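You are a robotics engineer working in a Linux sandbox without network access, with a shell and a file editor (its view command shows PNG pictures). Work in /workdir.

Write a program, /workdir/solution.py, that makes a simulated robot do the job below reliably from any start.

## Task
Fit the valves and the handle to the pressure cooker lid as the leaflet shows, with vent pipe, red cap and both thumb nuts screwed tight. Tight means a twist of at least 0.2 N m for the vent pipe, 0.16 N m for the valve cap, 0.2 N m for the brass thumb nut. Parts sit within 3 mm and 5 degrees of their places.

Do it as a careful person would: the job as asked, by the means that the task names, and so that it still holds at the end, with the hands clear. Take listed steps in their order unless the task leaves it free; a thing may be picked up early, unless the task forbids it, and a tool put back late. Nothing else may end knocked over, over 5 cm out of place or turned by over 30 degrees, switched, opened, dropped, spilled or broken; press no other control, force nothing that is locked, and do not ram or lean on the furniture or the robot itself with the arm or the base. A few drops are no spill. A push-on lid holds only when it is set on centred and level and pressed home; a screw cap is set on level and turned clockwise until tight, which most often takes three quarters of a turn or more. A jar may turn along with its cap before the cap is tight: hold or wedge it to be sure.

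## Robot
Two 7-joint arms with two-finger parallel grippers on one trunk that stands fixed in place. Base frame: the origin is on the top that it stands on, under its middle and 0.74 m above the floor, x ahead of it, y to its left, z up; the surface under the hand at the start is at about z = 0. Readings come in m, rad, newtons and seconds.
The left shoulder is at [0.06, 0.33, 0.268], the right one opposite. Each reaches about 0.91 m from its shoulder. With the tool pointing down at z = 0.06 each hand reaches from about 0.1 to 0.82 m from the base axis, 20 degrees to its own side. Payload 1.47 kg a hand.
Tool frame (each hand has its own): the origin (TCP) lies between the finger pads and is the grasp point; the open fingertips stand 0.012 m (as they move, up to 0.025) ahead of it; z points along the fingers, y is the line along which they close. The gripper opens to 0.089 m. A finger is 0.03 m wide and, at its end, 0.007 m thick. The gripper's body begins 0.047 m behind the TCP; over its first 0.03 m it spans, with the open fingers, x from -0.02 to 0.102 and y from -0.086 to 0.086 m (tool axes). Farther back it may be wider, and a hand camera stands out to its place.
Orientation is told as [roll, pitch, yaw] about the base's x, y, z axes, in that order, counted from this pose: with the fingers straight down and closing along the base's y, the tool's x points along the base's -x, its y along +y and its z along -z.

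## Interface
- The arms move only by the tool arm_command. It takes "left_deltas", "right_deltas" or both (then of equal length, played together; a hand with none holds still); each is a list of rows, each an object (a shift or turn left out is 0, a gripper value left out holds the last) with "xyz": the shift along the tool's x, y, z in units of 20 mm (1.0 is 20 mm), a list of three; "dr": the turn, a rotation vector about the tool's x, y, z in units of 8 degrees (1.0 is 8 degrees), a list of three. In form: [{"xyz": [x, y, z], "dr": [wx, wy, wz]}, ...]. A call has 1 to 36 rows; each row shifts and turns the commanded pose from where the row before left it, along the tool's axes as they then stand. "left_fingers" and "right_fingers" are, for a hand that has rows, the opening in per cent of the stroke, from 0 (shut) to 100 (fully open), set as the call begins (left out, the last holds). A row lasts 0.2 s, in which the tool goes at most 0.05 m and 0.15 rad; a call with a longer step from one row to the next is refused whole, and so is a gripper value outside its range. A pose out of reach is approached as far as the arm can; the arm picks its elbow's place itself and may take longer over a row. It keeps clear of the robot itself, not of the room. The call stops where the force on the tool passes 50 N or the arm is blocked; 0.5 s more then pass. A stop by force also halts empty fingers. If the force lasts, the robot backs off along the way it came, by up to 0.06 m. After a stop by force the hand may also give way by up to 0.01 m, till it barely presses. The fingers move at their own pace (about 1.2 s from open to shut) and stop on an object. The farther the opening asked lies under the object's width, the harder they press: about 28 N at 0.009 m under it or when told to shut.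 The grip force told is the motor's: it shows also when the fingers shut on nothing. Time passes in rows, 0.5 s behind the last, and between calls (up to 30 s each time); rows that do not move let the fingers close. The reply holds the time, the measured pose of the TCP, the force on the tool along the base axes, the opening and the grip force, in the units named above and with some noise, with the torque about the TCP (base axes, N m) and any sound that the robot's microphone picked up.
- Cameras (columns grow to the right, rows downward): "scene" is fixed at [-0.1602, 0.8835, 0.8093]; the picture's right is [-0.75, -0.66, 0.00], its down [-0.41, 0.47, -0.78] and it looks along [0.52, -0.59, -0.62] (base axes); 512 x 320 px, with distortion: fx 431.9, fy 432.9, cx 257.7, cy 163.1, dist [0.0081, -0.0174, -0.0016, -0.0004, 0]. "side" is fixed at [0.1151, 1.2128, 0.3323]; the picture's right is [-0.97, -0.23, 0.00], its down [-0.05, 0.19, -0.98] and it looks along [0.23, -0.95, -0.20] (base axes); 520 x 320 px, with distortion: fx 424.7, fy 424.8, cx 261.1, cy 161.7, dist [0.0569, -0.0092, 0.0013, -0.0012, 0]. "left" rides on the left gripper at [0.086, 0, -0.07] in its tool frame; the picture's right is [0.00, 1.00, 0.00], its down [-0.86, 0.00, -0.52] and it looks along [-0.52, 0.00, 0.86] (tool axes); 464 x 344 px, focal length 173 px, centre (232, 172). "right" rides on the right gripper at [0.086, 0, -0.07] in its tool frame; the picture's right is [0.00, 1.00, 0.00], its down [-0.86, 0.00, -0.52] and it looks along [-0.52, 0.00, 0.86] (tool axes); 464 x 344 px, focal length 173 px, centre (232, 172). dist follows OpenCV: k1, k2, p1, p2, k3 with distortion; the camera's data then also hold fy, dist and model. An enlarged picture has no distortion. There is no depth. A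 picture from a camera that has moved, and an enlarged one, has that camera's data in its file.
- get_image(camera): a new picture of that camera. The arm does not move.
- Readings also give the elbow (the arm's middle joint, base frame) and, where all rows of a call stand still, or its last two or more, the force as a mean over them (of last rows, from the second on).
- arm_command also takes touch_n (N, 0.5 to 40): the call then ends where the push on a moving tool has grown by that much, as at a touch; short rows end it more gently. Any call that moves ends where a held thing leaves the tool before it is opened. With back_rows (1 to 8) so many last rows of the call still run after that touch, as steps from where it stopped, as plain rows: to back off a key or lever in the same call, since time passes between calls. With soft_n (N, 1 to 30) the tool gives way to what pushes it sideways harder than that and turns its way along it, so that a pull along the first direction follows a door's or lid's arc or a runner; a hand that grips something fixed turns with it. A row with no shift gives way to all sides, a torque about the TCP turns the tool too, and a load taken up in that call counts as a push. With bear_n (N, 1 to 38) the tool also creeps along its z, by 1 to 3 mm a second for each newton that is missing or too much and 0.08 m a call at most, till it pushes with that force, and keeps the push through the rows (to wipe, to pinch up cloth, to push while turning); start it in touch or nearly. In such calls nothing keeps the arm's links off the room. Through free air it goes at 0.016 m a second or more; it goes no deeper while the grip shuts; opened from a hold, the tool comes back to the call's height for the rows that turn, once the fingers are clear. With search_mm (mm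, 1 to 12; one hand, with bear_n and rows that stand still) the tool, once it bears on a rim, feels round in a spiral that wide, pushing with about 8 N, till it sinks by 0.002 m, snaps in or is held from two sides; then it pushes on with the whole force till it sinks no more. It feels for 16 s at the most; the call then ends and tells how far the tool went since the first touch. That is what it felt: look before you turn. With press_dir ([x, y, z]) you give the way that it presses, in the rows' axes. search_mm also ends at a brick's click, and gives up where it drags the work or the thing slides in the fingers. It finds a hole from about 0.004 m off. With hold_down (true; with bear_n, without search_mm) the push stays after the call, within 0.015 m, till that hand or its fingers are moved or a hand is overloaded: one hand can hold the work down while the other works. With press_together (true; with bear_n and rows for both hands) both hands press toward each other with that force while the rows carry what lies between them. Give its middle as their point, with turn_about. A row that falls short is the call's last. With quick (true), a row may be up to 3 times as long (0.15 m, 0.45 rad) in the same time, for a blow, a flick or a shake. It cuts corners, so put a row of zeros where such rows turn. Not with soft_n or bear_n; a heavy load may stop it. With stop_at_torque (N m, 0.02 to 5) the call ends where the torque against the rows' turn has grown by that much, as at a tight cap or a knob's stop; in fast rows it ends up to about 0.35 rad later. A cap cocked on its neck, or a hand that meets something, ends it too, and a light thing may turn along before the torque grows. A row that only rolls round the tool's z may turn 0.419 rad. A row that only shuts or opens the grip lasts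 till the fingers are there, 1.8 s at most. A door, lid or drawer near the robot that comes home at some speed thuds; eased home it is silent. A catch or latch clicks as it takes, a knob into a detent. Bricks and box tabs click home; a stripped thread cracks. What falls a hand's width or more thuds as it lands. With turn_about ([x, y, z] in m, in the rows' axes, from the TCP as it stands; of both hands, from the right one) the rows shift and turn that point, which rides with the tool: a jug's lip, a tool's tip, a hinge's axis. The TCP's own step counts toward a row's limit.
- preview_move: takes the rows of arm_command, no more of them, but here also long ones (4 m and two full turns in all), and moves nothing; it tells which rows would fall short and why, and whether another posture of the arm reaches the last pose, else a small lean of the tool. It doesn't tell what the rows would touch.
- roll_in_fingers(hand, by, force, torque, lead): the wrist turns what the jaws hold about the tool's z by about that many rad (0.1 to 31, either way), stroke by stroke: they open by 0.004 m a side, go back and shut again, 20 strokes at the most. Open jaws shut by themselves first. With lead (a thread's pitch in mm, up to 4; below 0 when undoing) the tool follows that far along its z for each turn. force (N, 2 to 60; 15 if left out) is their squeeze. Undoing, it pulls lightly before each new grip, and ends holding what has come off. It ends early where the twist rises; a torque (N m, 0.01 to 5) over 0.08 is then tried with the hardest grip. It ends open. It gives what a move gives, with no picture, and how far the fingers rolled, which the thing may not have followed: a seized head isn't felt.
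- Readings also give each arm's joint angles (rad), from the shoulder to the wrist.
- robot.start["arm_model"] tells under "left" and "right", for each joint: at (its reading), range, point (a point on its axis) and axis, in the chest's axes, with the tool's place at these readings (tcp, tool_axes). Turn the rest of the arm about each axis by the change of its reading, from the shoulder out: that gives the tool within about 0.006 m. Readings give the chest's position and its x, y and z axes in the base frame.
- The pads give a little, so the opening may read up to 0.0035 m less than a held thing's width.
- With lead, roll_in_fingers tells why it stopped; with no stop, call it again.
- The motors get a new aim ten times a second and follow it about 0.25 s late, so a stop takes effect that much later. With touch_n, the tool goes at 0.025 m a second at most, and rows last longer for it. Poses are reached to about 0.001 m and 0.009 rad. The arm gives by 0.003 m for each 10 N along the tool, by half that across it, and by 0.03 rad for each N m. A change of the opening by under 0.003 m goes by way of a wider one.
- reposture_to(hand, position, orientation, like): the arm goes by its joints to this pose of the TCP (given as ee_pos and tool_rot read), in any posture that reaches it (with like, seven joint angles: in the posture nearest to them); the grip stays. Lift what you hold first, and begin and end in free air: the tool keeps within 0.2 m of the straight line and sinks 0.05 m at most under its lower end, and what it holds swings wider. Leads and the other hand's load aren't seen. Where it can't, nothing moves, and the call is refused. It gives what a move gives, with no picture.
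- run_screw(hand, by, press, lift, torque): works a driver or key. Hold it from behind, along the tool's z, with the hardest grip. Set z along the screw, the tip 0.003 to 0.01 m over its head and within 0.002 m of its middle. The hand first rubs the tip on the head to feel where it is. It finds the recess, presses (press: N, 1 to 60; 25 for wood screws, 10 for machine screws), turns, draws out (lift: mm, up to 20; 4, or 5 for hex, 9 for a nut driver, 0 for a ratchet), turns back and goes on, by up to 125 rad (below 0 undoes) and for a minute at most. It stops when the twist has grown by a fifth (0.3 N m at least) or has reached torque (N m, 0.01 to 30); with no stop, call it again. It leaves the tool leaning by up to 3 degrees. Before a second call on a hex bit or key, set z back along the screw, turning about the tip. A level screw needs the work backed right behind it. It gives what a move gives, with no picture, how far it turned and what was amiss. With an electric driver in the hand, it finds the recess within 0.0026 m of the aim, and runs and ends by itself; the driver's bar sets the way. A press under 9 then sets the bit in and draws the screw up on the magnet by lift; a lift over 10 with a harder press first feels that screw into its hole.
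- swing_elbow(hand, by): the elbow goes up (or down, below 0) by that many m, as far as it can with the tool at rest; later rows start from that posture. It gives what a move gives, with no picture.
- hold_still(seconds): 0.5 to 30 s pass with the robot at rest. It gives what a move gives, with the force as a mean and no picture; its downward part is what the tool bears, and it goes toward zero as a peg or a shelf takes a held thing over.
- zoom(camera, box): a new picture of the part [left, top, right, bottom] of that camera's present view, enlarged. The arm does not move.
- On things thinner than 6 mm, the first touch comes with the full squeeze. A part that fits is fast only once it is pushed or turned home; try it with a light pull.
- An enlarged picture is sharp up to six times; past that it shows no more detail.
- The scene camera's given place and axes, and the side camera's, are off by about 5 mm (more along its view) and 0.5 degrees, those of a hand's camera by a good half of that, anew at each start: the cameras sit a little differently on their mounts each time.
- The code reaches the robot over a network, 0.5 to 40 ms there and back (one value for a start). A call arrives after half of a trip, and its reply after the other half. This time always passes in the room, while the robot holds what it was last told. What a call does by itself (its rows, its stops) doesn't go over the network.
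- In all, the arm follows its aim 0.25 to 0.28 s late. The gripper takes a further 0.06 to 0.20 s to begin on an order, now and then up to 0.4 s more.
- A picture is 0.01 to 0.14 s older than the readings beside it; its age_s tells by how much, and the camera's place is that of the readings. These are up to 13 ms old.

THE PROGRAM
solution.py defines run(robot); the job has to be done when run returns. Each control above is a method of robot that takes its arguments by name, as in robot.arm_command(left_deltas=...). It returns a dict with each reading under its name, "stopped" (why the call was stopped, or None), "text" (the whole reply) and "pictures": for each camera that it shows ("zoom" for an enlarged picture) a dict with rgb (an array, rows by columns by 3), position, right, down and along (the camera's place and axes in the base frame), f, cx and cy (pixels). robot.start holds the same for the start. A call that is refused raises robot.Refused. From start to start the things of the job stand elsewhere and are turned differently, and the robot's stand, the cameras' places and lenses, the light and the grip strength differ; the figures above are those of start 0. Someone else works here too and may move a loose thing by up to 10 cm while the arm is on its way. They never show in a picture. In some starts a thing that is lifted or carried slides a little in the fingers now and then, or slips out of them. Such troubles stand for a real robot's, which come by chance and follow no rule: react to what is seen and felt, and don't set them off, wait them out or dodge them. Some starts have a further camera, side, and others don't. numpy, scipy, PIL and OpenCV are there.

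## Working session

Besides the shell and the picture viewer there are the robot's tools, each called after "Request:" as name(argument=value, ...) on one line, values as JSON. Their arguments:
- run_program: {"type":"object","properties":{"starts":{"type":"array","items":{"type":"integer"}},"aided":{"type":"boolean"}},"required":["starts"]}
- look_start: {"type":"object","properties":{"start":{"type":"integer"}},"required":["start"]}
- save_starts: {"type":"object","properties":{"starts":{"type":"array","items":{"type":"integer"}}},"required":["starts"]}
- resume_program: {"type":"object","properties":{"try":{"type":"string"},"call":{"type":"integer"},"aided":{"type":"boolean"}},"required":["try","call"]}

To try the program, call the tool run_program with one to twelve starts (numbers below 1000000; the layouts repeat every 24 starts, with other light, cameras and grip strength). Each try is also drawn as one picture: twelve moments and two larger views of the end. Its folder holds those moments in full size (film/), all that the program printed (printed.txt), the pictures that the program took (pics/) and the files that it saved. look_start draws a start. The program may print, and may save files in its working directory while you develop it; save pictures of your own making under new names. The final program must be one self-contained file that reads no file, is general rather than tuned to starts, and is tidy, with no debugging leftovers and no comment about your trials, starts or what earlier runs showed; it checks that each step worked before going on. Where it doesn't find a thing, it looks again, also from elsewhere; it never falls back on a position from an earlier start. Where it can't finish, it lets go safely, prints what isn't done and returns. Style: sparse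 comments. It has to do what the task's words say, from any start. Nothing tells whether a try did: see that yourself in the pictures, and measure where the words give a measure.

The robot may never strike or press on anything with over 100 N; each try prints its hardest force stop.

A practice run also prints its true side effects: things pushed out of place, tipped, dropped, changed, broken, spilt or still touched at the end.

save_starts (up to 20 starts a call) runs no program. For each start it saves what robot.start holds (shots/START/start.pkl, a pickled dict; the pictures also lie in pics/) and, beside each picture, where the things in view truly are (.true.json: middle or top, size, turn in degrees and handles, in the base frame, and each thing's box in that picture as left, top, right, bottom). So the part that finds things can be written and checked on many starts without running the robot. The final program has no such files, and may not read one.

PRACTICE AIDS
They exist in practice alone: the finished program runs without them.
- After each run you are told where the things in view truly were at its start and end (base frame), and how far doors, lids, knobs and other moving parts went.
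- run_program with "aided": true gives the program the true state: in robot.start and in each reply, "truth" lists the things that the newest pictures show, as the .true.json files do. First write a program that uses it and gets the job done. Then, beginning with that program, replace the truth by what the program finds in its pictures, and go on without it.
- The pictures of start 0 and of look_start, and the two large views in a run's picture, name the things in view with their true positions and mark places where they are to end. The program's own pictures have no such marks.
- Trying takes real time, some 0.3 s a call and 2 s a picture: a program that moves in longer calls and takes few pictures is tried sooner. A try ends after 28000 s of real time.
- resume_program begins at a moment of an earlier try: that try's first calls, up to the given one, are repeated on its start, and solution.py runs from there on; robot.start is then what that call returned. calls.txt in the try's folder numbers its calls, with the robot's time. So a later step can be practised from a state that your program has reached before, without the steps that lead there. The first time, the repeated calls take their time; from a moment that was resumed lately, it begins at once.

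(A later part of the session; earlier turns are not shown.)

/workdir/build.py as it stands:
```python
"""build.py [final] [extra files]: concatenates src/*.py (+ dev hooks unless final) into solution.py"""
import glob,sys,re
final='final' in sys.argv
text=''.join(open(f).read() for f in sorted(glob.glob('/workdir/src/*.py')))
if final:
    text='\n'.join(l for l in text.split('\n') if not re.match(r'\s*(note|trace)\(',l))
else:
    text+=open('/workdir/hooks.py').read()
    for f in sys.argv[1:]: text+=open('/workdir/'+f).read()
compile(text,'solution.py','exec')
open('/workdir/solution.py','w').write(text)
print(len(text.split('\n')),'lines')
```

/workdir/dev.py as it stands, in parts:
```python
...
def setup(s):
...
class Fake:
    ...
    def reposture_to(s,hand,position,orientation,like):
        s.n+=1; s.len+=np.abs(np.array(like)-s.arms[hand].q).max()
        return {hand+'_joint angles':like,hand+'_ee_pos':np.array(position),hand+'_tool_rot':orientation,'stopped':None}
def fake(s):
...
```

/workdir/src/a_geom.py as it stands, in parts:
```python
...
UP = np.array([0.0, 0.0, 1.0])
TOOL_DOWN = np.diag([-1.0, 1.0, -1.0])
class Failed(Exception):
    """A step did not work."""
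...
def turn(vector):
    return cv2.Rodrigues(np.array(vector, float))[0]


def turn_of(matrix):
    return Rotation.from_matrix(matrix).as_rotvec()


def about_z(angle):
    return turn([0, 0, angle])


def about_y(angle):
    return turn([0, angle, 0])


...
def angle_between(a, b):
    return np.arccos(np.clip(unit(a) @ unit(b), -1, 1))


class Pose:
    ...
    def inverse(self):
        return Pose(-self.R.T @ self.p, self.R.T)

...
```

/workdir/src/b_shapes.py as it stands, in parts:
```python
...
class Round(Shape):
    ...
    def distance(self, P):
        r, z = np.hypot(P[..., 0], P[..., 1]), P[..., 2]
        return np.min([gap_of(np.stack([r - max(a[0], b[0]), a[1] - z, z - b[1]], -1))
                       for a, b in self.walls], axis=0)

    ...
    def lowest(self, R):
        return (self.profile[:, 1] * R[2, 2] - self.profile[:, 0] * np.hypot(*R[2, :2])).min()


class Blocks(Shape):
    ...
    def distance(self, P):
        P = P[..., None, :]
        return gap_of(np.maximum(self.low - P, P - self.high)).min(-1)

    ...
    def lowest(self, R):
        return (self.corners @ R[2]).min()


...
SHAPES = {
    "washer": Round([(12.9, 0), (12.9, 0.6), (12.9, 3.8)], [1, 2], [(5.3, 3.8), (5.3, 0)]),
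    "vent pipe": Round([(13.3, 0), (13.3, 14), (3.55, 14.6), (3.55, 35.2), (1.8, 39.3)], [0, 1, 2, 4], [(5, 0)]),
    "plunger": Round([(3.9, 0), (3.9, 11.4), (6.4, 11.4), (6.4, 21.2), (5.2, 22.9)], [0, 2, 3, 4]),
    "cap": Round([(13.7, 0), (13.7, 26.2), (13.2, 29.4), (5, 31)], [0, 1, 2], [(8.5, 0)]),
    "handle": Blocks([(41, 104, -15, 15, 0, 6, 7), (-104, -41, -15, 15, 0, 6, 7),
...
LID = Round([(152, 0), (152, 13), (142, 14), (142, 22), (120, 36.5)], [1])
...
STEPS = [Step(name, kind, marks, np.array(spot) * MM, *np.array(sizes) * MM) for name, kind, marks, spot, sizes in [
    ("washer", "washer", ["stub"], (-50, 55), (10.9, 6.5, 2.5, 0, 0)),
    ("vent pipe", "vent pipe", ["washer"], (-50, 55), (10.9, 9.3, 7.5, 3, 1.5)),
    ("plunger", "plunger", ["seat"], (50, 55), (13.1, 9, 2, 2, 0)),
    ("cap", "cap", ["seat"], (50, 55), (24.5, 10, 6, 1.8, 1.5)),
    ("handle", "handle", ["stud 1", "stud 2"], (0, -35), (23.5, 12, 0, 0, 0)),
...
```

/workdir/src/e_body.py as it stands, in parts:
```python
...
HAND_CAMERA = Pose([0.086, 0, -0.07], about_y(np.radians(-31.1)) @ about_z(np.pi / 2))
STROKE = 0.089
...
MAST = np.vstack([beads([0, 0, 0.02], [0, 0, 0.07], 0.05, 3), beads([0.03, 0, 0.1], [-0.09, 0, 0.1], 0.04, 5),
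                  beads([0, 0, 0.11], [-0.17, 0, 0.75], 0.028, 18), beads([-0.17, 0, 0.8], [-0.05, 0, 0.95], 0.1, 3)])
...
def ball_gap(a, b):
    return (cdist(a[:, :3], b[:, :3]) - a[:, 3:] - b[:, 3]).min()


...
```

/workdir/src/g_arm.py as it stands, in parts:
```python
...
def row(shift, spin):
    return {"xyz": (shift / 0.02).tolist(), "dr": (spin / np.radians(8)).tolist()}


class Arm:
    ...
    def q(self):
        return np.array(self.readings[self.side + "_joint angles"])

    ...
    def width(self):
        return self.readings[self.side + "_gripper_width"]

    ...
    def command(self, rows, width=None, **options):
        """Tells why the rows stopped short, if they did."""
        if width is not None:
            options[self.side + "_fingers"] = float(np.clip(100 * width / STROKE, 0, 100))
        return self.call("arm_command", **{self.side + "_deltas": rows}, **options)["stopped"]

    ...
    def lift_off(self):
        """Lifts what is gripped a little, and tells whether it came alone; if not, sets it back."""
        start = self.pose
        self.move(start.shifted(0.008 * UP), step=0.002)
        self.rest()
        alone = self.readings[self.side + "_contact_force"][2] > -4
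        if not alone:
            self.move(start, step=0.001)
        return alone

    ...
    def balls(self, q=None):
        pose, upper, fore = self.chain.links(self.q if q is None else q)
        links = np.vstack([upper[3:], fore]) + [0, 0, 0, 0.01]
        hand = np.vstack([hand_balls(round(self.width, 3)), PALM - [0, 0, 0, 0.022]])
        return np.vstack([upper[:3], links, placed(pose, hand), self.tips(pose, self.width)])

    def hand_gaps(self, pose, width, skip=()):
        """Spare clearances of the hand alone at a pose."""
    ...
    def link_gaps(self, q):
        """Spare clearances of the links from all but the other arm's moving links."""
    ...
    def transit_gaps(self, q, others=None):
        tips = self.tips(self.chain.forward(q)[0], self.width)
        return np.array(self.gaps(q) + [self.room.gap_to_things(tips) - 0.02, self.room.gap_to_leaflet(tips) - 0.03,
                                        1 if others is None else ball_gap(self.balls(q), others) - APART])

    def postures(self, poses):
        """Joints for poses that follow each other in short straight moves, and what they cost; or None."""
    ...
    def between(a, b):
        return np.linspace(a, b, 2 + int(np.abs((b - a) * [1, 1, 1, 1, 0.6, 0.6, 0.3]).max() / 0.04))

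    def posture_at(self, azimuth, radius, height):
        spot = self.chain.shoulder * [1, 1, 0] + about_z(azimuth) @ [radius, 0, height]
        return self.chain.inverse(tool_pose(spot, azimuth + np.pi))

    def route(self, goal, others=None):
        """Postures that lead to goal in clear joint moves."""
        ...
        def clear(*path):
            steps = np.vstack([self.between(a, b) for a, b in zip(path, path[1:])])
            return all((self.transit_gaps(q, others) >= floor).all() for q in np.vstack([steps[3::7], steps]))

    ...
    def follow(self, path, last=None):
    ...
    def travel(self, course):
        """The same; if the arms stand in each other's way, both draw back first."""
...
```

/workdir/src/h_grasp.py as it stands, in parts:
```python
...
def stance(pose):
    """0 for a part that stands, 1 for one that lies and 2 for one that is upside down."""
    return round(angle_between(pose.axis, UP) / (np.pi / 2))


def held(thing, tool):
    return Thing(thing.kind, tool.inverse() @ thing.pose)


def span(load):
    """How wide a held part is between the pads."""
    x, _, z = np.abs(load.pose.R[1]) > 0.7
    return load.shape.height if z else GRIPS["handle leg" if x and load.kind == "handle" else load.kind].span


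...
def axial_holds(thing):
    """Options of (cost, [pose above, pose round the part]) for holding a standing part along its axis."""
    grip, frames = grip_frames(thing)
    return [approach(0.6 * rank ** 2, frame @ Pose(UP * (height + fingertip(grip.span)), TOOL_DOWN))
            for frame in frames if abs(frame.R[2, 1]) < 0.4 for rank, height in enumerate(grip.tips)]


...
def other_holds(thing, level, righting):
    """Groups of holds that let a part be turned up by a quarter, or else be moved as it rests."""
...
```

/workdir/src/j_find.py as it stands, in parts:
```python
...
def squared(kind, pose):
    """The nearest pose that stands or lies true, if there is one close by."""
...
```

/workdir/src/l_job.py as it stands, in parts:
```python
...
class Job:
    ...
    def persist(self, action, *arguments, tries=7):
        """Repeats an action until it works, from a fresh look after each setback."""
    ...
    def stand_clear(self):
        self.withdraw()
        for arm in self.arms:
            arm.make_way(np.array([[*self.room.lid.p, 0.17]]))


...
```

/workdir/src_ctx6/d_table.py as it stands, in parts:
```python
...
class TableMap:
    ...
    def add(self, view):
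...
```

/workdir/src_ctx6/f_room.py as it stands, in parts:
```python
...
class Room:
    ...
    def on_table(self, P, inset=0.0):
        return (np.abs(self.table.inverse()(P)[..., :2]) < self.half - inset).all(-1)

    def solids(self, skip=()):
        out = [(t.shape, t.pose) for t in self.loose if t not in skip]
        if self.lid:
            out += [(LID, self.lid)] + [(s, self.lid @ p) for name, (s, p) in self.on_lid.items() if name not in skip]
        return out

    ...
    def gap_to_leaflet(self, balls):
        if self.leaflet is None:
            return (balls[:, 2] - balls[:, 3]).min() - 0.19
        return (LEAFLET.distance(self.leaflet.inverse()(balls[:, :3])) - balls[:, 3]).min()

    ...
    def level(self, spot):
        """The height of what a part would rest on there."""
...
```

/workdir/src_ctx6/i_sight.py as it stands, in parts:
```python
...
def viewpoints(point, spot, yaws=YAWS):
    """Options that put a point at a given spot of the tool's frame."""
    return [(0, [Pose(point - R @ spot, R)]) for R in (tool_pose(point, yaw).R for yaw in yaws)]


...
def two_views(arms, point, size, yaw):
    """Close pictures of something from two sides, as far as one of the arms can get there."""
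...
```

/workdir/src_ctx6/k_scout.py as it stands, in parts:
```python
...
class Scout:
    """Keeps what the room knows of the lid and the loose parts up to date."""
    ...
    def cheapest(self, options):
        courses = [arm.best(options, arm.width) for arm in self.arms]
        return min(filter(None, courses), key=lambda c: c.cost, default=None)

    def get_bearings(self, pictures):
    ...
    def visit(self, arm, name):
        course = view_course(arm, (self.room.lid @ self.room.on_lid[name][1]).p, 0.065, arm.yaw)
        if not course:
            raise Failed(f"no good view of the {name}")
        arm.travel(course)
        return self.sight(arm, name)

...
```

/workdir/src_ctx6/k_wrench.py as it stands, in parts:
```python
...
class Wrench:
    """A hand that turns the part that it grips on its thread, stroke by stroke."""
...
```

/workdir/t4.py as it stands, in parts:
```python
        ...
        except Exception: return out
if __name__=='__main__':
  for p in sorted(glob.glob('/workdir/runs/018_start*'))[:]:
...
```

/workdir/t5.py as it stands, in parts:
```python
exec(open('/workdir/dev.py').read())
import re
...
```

```bash
cd /workdir && cat > stress.py <<'EOF'
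"""stress.py LO HI: whole job on a fake robot; seeds >= 24 move and topple parts"""
exec(open('/workdir/dev.py').read())
from multiprocessing import Pool
import traceback
LOG=[]
def trace(tag,*a,**k):
    if tag in('SETBACK','BLOCKED'): LOG.append(k.get('why','blocked'))
    if tag=='plan' and not isinstance(k['place'],str): LOG.append('via')
class Stub:
    def __init__(s,arm): s.tool=arm.pose; s.pose=arm.pose@HAND_CAMERA
class Bot:
    class Refused(Exception): pass
    def __init__(s,arms): s.arms={a.side:a for a in arms}; s.n=0; s.span=0
    def reading(s,a,q,pose):
        return {a.side+'_joint angles':q,a.side+'_ee_pos':pose.p,a.side+'_tool_rot':Rotation.from_matrix(pose.R@TOOL_DOWN).as_euler('xyz'),a.side+'_contact_force':[0,0,0],'stopped':None}
    def reposture_to(s,hand,position,orientation,like):
        s.n+=1; a=s.arms[hand]
        if min(ball_gap(a.balls(q),a.other.balls()) for q in a.between(a.q,np.array(like)))<0.012: LOG.append('CLOSE')
        return s.reading(a,like,Pose(position,Rotation.from_euler('xyz',orientation).as_matrix()@TOOL_DOWN))
    def hold_still(s,seconds): return {}
    def arm_command(s,**k):
        side='left' if 'left_deltas' in k else 'right'; a=s.arms[side]; pose=a.pose; q=a.q
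        for r in k[side+'_deltas']:
            pose=pose@Pose(np.array(r.get('xyz',[0,0,0]))*0.02,turn(np.array(r.get('dr',[0,0,0]))*np.radians(8)))
            q2=a.chain.inverse(pose,q); q=q if q2 is None else q2
        out=s.reading(a,q,pose)
        if side+'_fingers' in k: w=k[side+'_fingers']/100*STROKE; out[side+'_gripper_width']=w if w else s.span
        return out
Arm.look=lambda s,at=None,r=0: Stub(s)
locate=lambda v,shape,pose,w:(pose,1)
measure_load=lambda arm,*a:(arm.load.pose,1)
follow_load=lambda *a:True
Scout.sight=lambda s,arm,name,view=None:(s.room.on_lid[name][1].p,(s.room.lid@s.room.on_lid[name][1]).p)
def _examine(s,thing,arms,yaw):
    if len(two_views(arms,thing.middle,thing.shape.reach+0.005,yaw))<2: LOG.append('oneview')
Scout.examine=_examine
def _inspect(s,step,arms):
    site=s.room.site(step)
    if len(two_views(arms,site(SHAPES[step.kind].middle),SHAPES[step.kind].reach,arms[0].yaw))<2: raise Failed('no good view')
    return Pose(UP*step.rise) if step.name in s.done else None
Scout.inspect=_inspect
def _find_lid(s):
    c=s.cheapest(viewpoints(s.room.lid(UP*LID.height),np.array((-0.03,0,0.22))))
    if c: c.arm.travel(c)
Scout.find_lid=_find_lid
def _search(s,kinds,*a): s.room.loose+= [t for t in s.lost if t.kind in kinds]; s.lost.clear()
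Scout.search=_search
_grasp=Job.grasp
def grasp(s,course,thing):
    course.arm.robot.span=span(held(thing,course.poses[1])); _grasp(s,course,thing)
Job.grasp=grasp
_plan=Job.plan
def plan(s,thing,step):
    try: return _plan(s,thing,step)
    except Failed: s.scout.lost.append(thing); LOG.append(f'[{thing.kind} {stance(thing.pose)} at {(thing.middle*1000).round()}]'); raise
Job.plan=plan
_set_on=Job.set_on
def set_on(s,arm,step):
    lid=s.room.lid; _set_on(s,arm,step); s.room.lid=lid; s.scout.done.add(step.name)
Job.set_on=set_on
def _tighten(s): s.height=s.step.rise; return True
Wrench.tighten=_tighten
def world(seed):
    room,arms=setup(seed%24); job=Job.__new__(Job); job.room,job.arms,job.tightened=room,arms,set(); job.scout=Scout(room,arms); job.scout.done=set(); job.scout.lost=[]
    bot=Bot(arms); rnd=np.random.default_rng(seed)
    for a in arms: a.robot=bot; a.bias=np.zeros(3); a.calibrated=True
    for th in room.loose:
        if th.kind in('board','washer'): continue
        th.pose=squared(th.kind,th.pose); th.pose.p[2]-=min(0,th.pose.p[2]+th.shape.lowest(th.pose.R))
    for th in room.loose:
        if seed<24 or th.kind=='board' or rnd.random()>0.4: continue
        for _ in range(50):
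            R=about_z(rnd.uniform(0,7))
            if th.kind!='washer' and rnd.random()<0.35:
                R=R@(turn([np.pi/2,0,0]) if th.kind=='handle' else about_y(np.pi/2*(1+(th.kind in('cap','nut') and rnd.random()<0.4))))
            p=th.middle+about_z(rnd.uniform(0,7))@[rnd.uniform(0.04,0.1),0,0]; pose=Pose(p-R@th.shape.middle,R); pose.p[2]=-th.shape.lowest(R)
            B=np.c_[pose(th.shape.corners)+UP*0.003,np.zeros(len(th.shape.corners))]
            gap=min(s.distance(q.inverse()(B[:,:3])).min() for s,q in room.solids([th]))
            if gap>0.015 and room.on_table(B[:,:3],0.03).all() and room.gap_to_leaflet(B)>0.03 and ball_gap(B,np.vstack([MAST]+[a.chain.column for a in arms]))>0.02:
                th.pose=pose; break
    return job,bot
def one(seed):
    LOG.clear(); t0=time.time(); job,bot=world(seed); res='ok'
    try:
        for step in STEPS:
            n=len(LOG); job.persist(job.fit,step,tries=4)
            if LOG[n:]: LOG.insert(n,step.name[:6].upper())
        job.stand_clear()
    except Failed as e: res=f'FAILED {step.name}'
    except Exception: res=traceback.format_exc()[-600:]
    text=[]
    for l in LOG:
        if not text or text[-1]!=l: text.append(l)
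    return f'{seed} {res} n={bot.n} {time.time()-t0:.0f}s '+'; '.join(text)[:260]
if __name__=='__main__':
    seeds=range(int(sys.argv[1]),int(sys.argv[2])) if sys.argv[1]!='s' else list(map(int,sys.argv[2:]))
    for line in Pool(2).imap(one,seeds): print(line,flush=True)
EOF
OMP_NUM_THREADS=1 OPENBLAS_NUM_THREADS=1 timeout 570 python3 stress.py 0 24
```

```text
0 ok n=81 81s CAP; via; FIRST ; via
1 FAILED handle n=64 34s [handle 0 at [  43. -200.   25.]]; no way to take hold of the handle; [handle 0 at [  43. -200.   25.]]; no way to take hold of the handle; [handle 0 at [  43. -200.   25.]]; no way to take hold of the handle; [handle 0 at [  43. -200.   25.]]; no way to take 
2 ok n=71 41s 
3 ok n=68 48s SECOND; via
4 ok n=65 39s 
5 ok n=108 111s VENT P; via; CAP; via; SECOND; via
6 ok n=63 51s 
7 ok n=85 51s HANDLE; blocked; the left arm can't make way; FIRST ; via
8 ok n=72 52s FIRST ; via
9 ok n=69 36s 
10 ok n=81 60s FIRST ; via
11 ok n=73 51s FIRST ; via
12 ok n=88 60s HANDLE; via; blocked
```

```bash
cd /workdir && cat > why.py <<'EOF'
"""why.py SEED STEPINDEX [nth]: why holds fail"""
import sys
src=open('/workdir/stress.py').read().split("if __name__")[0]; exec(src)
job,bot=world(int(sys.argv[1])); room=job.room; k=int(sys.argv[2]); step=STEPS[k]
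th=[t for t in room.loose if t.kind==step.kind][int(sys.argv[3]) if len(sys.argv)>3 else 0]
for st in STEPS[:k]: room.on_lid[st.name]=(SHAPES[st.kind],Pose([*st.spot,LID.height+st.rise]))
room.loose=[t for t in room.loose if t is th or t.kind not in [s.kind for s in STEPS[:min(k,5)]]]
print(th.middle,'axis',th.pose.axis,'x',th.pose.R[:,0],[ (t.kind,(t.middle*1000).round()) for t in room.loose if t is not th and np.linalg.norm(t.middle-th.middle)<0.15])
H='fing hand leaf wall mast col'.split(); K='lwall lleaf llow lmast locol lcol self black'.split()
groups=([axial_holds(th)] if not stance(th.pose) else other_holds(th,room.level(th.middle),True))+other_holds(th,room.level(th.middle),False)
for g in groups:
    for a in job.arms:
        c=Counter(); best=-1
        for cost,poses in g:
            w=span(held(th,poses[1]))+0.008; G=np.min([a.hand_gaps(p,w,[th]) for p in poses],axis=0)
            if G.min()<0: c[H[G.argmin()]]+=1; best=max(best,G.min()); continue
            if a.postures(poses): c['OK']+=1; continue
            q=a.chain.inverse(poses[1])
            if q is None or abs(q[6])>2.65: c['ik']+=1
            else: G=np.array(a.link_gaps(q)); c[K[G.argmin()] if G.min()<0 else 'hover']+=1
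        print(f'lean {np.degrees(angle_between(g[0][1][1].axis,-UP)):.0f}',a.side[0],dict(c),round(best*1000),end=' | ')
    print()
EOF
python3 why.py 1 4; (OMP_NUM_THREADS=1 OPENBLAS_NUM_THREADS=1 timeout 550 python3 stress.py 13 24 > st1.txt 2>&1; cat st1.txt)
```

```text
[ 0.043 -0.2    0.025] axis [0. 0. 1.] x [-0.707 -0.707  0.   ] []
lean 0 l {'col': 2} -6 | lean 0 r {'col': 2} -6 | 
lean 48 l {'OK': 4, 'hand': 1, 'col': 5} -3 | lean 48 r {'OK': 4, 'hand': 1, 'col': 5} -3 | 
lean 36 l {'OK': 5, 'col': 5} -25 | lean 36 r {'OK': 5, 'col': 5} -25 | 
lean 24 l {'OK': 5, 'col': 5} -17 | lean 24 r {'ik': 3, 'OK': 2, 'col': 5} -17 | 
lean 12 l {'OK': 4, 'col': 6} -3 | lean 12 r {'ik': 4, 'col': 6} -3 | 
lean 0 l {'col': 8, 'OK': 2} -3 | lean 0 r {'col': 8, 'ik': 2} -3 | 
lean 12 l {'col': 6, 'OK': 4} -3 | lean 12 r {'col': 6, 'ik': 4} -3 | 
lean 24 l {'col': 5, 'OK': 5} -17 | lean 24 r {'col': 5, 'ik': 5} -17 | 
lean 36 l {'col': 5, 'OK': 5} -25 | lean 36 r {'col': 5, 'ik': 5} -25 | 
lean 48 l {'col': 5, 'OK': 5} -33 | lean 48 r {'col': 5, 'ik': 5} -33 | 
13 ok n=85 266s SECOND; via; blocked
14 ok n=63 38s 
15 ok n=68 62s SECOND; via
16 ok n=72 57s SECOND; via
17 ok n=104 106s PLUNGE; via; CAP; via; SECOND; via
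18 ok n=91 92s VENT P; via; FIRST ; via
19 ok n=91 96s VENT P; via; FIRST ; via
20 ok n=67 53s 
21 ok n=59 47s 
22 FAILED weight n=104 88s CAP; via; FIRST ; via; the weight can't be found
```

```bash
cd /workdir && cat > probe_col.py <<'EOF'

def run(robot):
    import re
    job = Job(robot)
    job.scout.get_bearings(robot.start["pictures"])
    left, right = job.arms
    out = []
    for arm, column in (left, left), (right, right), (right, left):
        if arm is not column:
            q = left.posture_at(np.radians(60), 0.3, 0.36)
            left.follow(left.route(q, right.balls()))
        foot = column.chain.shoulder * [1, 1, 0]
        for az in (0,) if arm is column else (-0.5,):
          for lean in 0, 24, 48:
            line_ = []
            for yaw in np.radians(np.arange(0, 360, 15 if lean == 0 else 180)):
                d = about_z(az) @ [1, 0, 0]
                R = about_z(az) @ about_y(np.radians(lean)) @ about_z(yaw) @ TOOL_DOWN
                first = Pose(foot + 0.19 * d + 0.03 * UP, R)
                start = arm.pose
                mid = Pose(foot + 0.3 * d + 0.15 * UP, R)
                rows = [row(start.R.T @ (mid.p - start.p), turn_of(start.R.T @ R)), row(R.T @ (first.p - mid.p), np.zeros(3))] + [row(R.T @ -d * 0.004, np.zeros(3))] * 34
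                try:
                    text = robot.preview_move(**{arm.side + "_deltas": rows})["text"]
                except robot.Refused as e:
                    text = "REF " + str(e)
                out.append((arm.side, column.side, az, lean, yaw, text))
    pickle.dump(out, open("col.pkl", "wb"))
EOF
python3 build.py probe_col.py
```

```text
2232 lines
```

Request:
run_program(starts=[2])

```text
start 2: the program crashed; ended at 17 s after 60 calls; force stops 1, the hardest at 50 N; side effects: none; picture: runs/023_start2/film.png
truly, at the start (base frame, m): cooker lid middle [0.388, -0.136, 0.03], turned 131.0 degrees; fibre washer middle [0.536, -0.401, 0.018], turned -47.0 degrees; pressure weight middle [0.684, -0.399, 0.019], turned -72.0 degrees; valve plunger middle [0.637, -0.506, 0.011], turned -51.0 degrees; lid handle middle [0.164, 0.057, 0.025], turned 122.0 degrees; vent pipe middle [0.604, -0.312, 0.02], turned -118.0 degrees; valve cap middle [0.348, -0.401, 0.016], turned -19.0 degrees; brass thumb nut middle [0.142, -0.067, 0.008], turned 15.0 degrees; brass thumb nut middle [0.196, -0.229, 0.008], turned 2.0 degrees; leaflet middle [0.586, 0.099, 0.133], turned -45.0 degrees; valve parts board middle [0.547, -0.453, 0.01], turned -47.0 degrees
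truly, at the end (base frame, m): cooker lid middle [0.388, -0.136, 0.03], turned 131.0 degrees; fibre washer middle [0.536, -0.401, 0.018], turned -47.0 degrees; pressure weight middle [0.684, -0.399, 0.019], turned -72.0 degrees; valve plunger middle [0.637, -0.506, 0.011], turned -51.0 degrees; lid handle middle [0.164, 0.057, 0.025], turned 122.0 degrees; vent pipe middle [0.604, -0.312, 0.02], turned -118.0 degrees; valve cap middle [0.348, -0.401, 0.016], turned -19.0 degrees; brass thumb nut middle [0.142, -0.067, 0.008], turned 15.0 degrees; brass thumb nut middle [0.196, -0.229, 0.008], turned 2.0 degrees; valve parts board middle [0.547, -0.453, 0.01], turned -47.0 degrees
Traceback (most recent call last):
  File "solution.py", line 2214, in run
    left.follow(left.route(q, right.balls()))
    ~~~~~~~~~~~^^^^^^^^^^^^^^^^^^^^^^^^^^^^^^
  File "solution.py", line 1115, in follow
    raise Failed(reply["stopped"])
<run_path>.Failed: stopped (left hand): the force on the tool passed its limit at 50 N (the readings are from after the stop); the commanded pose is now the measured one
```

```bash
cd /workdir && python3 - <<'EOF'
from dev import *
room,(l,r)=setup(2); q=l.posture_at(np.radians(60),0.3,0.36); print((l.transit_gaps(q)*1000).round(), room.walls)
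EOF
tail -2 runs/023_start2/log.txt | cut -c1-200
python3 - <<'EOF'
t=open('/workdir/probe_col.py').read()
t=t.replace('''            q = left.posture_at(np.radians(60), 0.3, 0.36)
            left.follow(left.route(q, right.balls()))
''','''            pass
''').replace("for arm, column in (left, left), (right, right), (right, left):","for arm, column in (left, left), (right, right), (left, right):").replace("(-0.5,)","(0.5,)")
open('/workdir/probe_col.py','w').write(t.replace("        if arm is not column:\n            pass\n",""))
EOF
python3 build.py probe_col.py
```

```text
[ -22.  286.  248.  166.  479.  266.  103.  880.  348.  381.  308.  -83.  550.  194.  328.  322. 1000.] [(array([0.711, 0.703, 0.   ]), np.float64(0.5858258323397771)), (array([ 0.703, -0.711, -0.   ]), np.float64(1.1206984867589398)), (array([-0.703,  0.711,  0.   ]), np.float64(0.3425666963376977))]
   [3] t=15 l reposture {} p=[284.88 331.44 262.97] w=88.8 F=[0.5, -0.7, -0.3] M=[0.01, -0.02, -0.01]
   [4] t=17 l reposture {} p=[296.28 433.14 319.27] w=88.8 F=[-2.0, -3.7, -0.5] M=[0.34, -0.18, -0.17] stops so far: 1, the hardest at 50 N stopped (left hand): the force on the tool passed its limit 
2229 lines
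```

Request:
run_program(starts=[2], aided=true)

```text
start 2: the program ran to its end; ended at 4 s after 84 calls; force stops 0; side effects: none; picture: runs/024_start2/film.png
truly, at the start (base frame, m): cooker lid middle [0.388, -0.136, 0.03], turned 131.0 degrees; fibre washer middle [0.536, -0.401, 0.018], turned -47.0 degrees; pressure weight middle [0.684, -0.399, 0.019], turned -72.0 degrees; valve plunger middle [0.637, -0.506, 0.011], turned -51.0 degrees; lid handle middle [0.164, 0.057, 0.025], turned 122.0 degrees; vent pipe middle [0.604, -0.312, 0.02], turned -118.0 degrees; valve cap middle [0.348, -0.401, 0.016], turned -19.0 degrees; brass thumb nut middle [0.142, -0.067, 0.008], turned 15.0 degrees; brass thumb nut middle [0.196, -0.229, 0.008], turned 2.0 degrees; leaflet middle [0.586, 0.099, 0.133], turned -45.0 degrees; valve parts board middle [0.547, -0.453, 0.01], turned -47.0 degrees
truly, at the end (base frame, m): cooker lid middle [0.388, -0.136, 0.03], turned 131.0 degrees; fibre washer middle [0.536, -0.401, 0.018], turned -47.0 degrees; pressure weight middle [0.684, -0.399, 0.019], turned -72.0 degrees; valve plunger middle [0.637, -0.506, 0.011], turned -51.0 degrees; lid handle middle [0.164, 0.057, 0.025], turned 122.0 degrees; vent pipe middle [0.604, -0.312, 0.02], turned -118.0 degrees; valve cap middle [0.348, -0.401, 0.016], turned -19.0 degrees; brass thumb nut middle [0.142, -0.067, 0.008], turned 15.0 degrees; brass thumb nut middle [0.196, -0.229, 0.008], turned 2.0 degrees; leaflet middle [0.586, 0.099, 0.133], turned -45.0 degrees; valve parts board middle [0.547, -0.453, 0.01], turned -47.0 degrees
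```

```bash
cd /workdir; wc -l src/*.py; ls
```

```text
    90 src/a_geom.py
   182 src/b_shapes.py
   186 src/c_view.py
    88 src/d_table.py
   122 src/e_body.py
   124 src/f_room.py
   366 src/g_arm.py
   116 src/h_grasp.py
   111 src/i_sight.py
   201 src/j_find.py
   198 src/k_scout.py
    46 src/k_wrench.py
   307 src/l_job.py
  2137 total
a.txt
b.txt
base.py
build.py
cand0.pkl
cand1.pkl
chk.py
dev.py
ed.py
fits.py
fix2.pkl
hooks.py
k_job_old.py
kin.py
lg.sh
lidmoves.py
m.png
m1.png
m2.png
ma.png
mb.png
meas.py
meas2.py
meas3.py
mont.py
mount2.pkl
nb.py
pics
probe_col.py
probe_twist.py
runs
sets.py
sh.pkl
shots
show.py
solution.py
src
src_ctx5
src_ctx6
st1.txt
start0
stress.py
t.py
t1.py
t10.py
t11.py
t2.py
t3.py
t4.py
t5.py
t6.py
t7.py
t8.py
t9.py
t_route.py
v0.py
why.py
x1.py
x2.py
x3.py
x4.py
```

```bash
cd /workdir; cat probe_col.py; python3 -c "
import pickle
d=pickle.load(open('runs/024_start2/col.pkl','rb'))
print(len(d))
for e in d[:6]: print(e)
"
```

```text
def run(robot):
    import re
    job = Job(robot)
    job.scout.get_bearings(robot.start["pictures"])
    left, right = job.arms
    out = []
    for arm, column in (left, left), (right, right), (left, right):
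        foot = column.chain.shoulder * [1, 1, 0]
        for az in (0,) if arm is column else (0.5,):
          for lean in 0, 24, 48:
            line_ = []
            for yaw in np.radians(np.arange(0, 360, 15 if lean == 0 else 180)):
                d = about_z(az) @ [1, 0, 0]
                R = about_z(az) @ about_y(np.radians(lean)) @ about_z(yaw) @ TOOL_DOWN
                first = Pose(foot + 0.19 * d + 0.03 * UP, R)
                start = arm.pose
                mid = Pose(foot + 0.3 * d + 0.15 * UP, R)
                rows = [row(start.R.T @ (mid.p - start.p), turn_of(start.R.T @ R)), row(R.T @ (first.p - mid.p), np.zeros(3))] + [row(R.T @ -d * 0.004, np.zeros(3))] * 34
                try:
                    text = robot.preview_move(**{arm.side + "_deltas": rows})["text"]
                except robot.Refused as e:
                    text = "REF " + str(e)
                out.append((arm.side, column.side, az, lean, yaw, text))
    pickle.dump(out, open("col.pkl", "wb"))
84
('left', 'left', 0, 0, np.float64(0.0), "left hand would fall short: row 5, 6, 7, 8, 9, 10, 11, 12, 13, 14, 15, 16, 17, 18, 19, 20, 21, 22, 23, 24, 25, 26, 27, 28, 29, 30, 31, 32, 33, 34, 35, 36 (row 5: the arm would meet the robot's body; short by 0.004 m and 0.0 rad; no clear posture reaches the last pose from here)")
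('left', 'left', 0, 0, np.float64(0.2617993877991494), "left hand would fall short: row 5, 6, 7, 8, 9, 10, 11, 12, 13, 14, 15, 16, 17, 18, 19, 20, 21, 22, 23, 24, 25, 26, 27, 28, 29, 30, 31, 32, 33, 34, 35, 36 (row 5: the arm would meet the robot's body; short by 0.004 m and 0.0 rad; no clear posture reaches the last pose from here)")
('left', 'left', 0, 0, np.float64(0.5235987755982988), "left hand would fall short: row 5, 6, 7, 8, 9, 10, 11, 12, 13, 14, 15, 16, 17, 18, 19, 20, 21, 22, 23, 24, 25, 26, 27, 28, 29, 30, 31, 32, 33, 34, 35, 36 (row 5: the arm would meet the robot's body; short by 0.004 m and 0.0 rad; no clear posture reaches the last pose from here)")
('left', 'left', 0, 0, np.float64(0.7853981633974483), "left hand would fall short: row 5, 6, 7, 8, 9, 10, 11, 12, 13, 14, 15, 16, 17, 18, 19, 20, 21, 22, 23, 24, 25, 26, 27, 28, 29, 30, 31, 32, 33, 34, 35, 36 (row 5: the arm would meet the robot's body; short by 0.004 m and 0.0 rad; no clear posture reaches the last pose from here)")
('left', 'left', 0, 0, np.float64(1.0471975511965976), "left hand would fall short: row 4, 5, 6, 7, 8, 9, 10, 11, 12, 13, 14, 15, 16, 17, 18, 19, 20, 21, 22, 23, 24, 25, 26, 27, 28, 29, 30, 31, 32, 33, 34, 35, 36 (row 4: the arm would meet the robot's body; short by 0.004 m and 0.0 rad; no clear posture reaches the last pose from here)")
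('left', 'left', 0, 0, np.float64(1.3089969389957472), "left hand would fall short: row 4, 5, 6, 7, 8, 9, 10, 11, 12, 13, 14, 15, 16, 17, 18, 19, 20, 21, 22, 23, 24, 25, 26, 27, 28, 29, 30, 31, 32, 33, 34, 35, 36 (row 4: the arm would meet the robot's body; short by 0.004 m and 0.0 rad; no clear posture reaches the last pose from here)")
```

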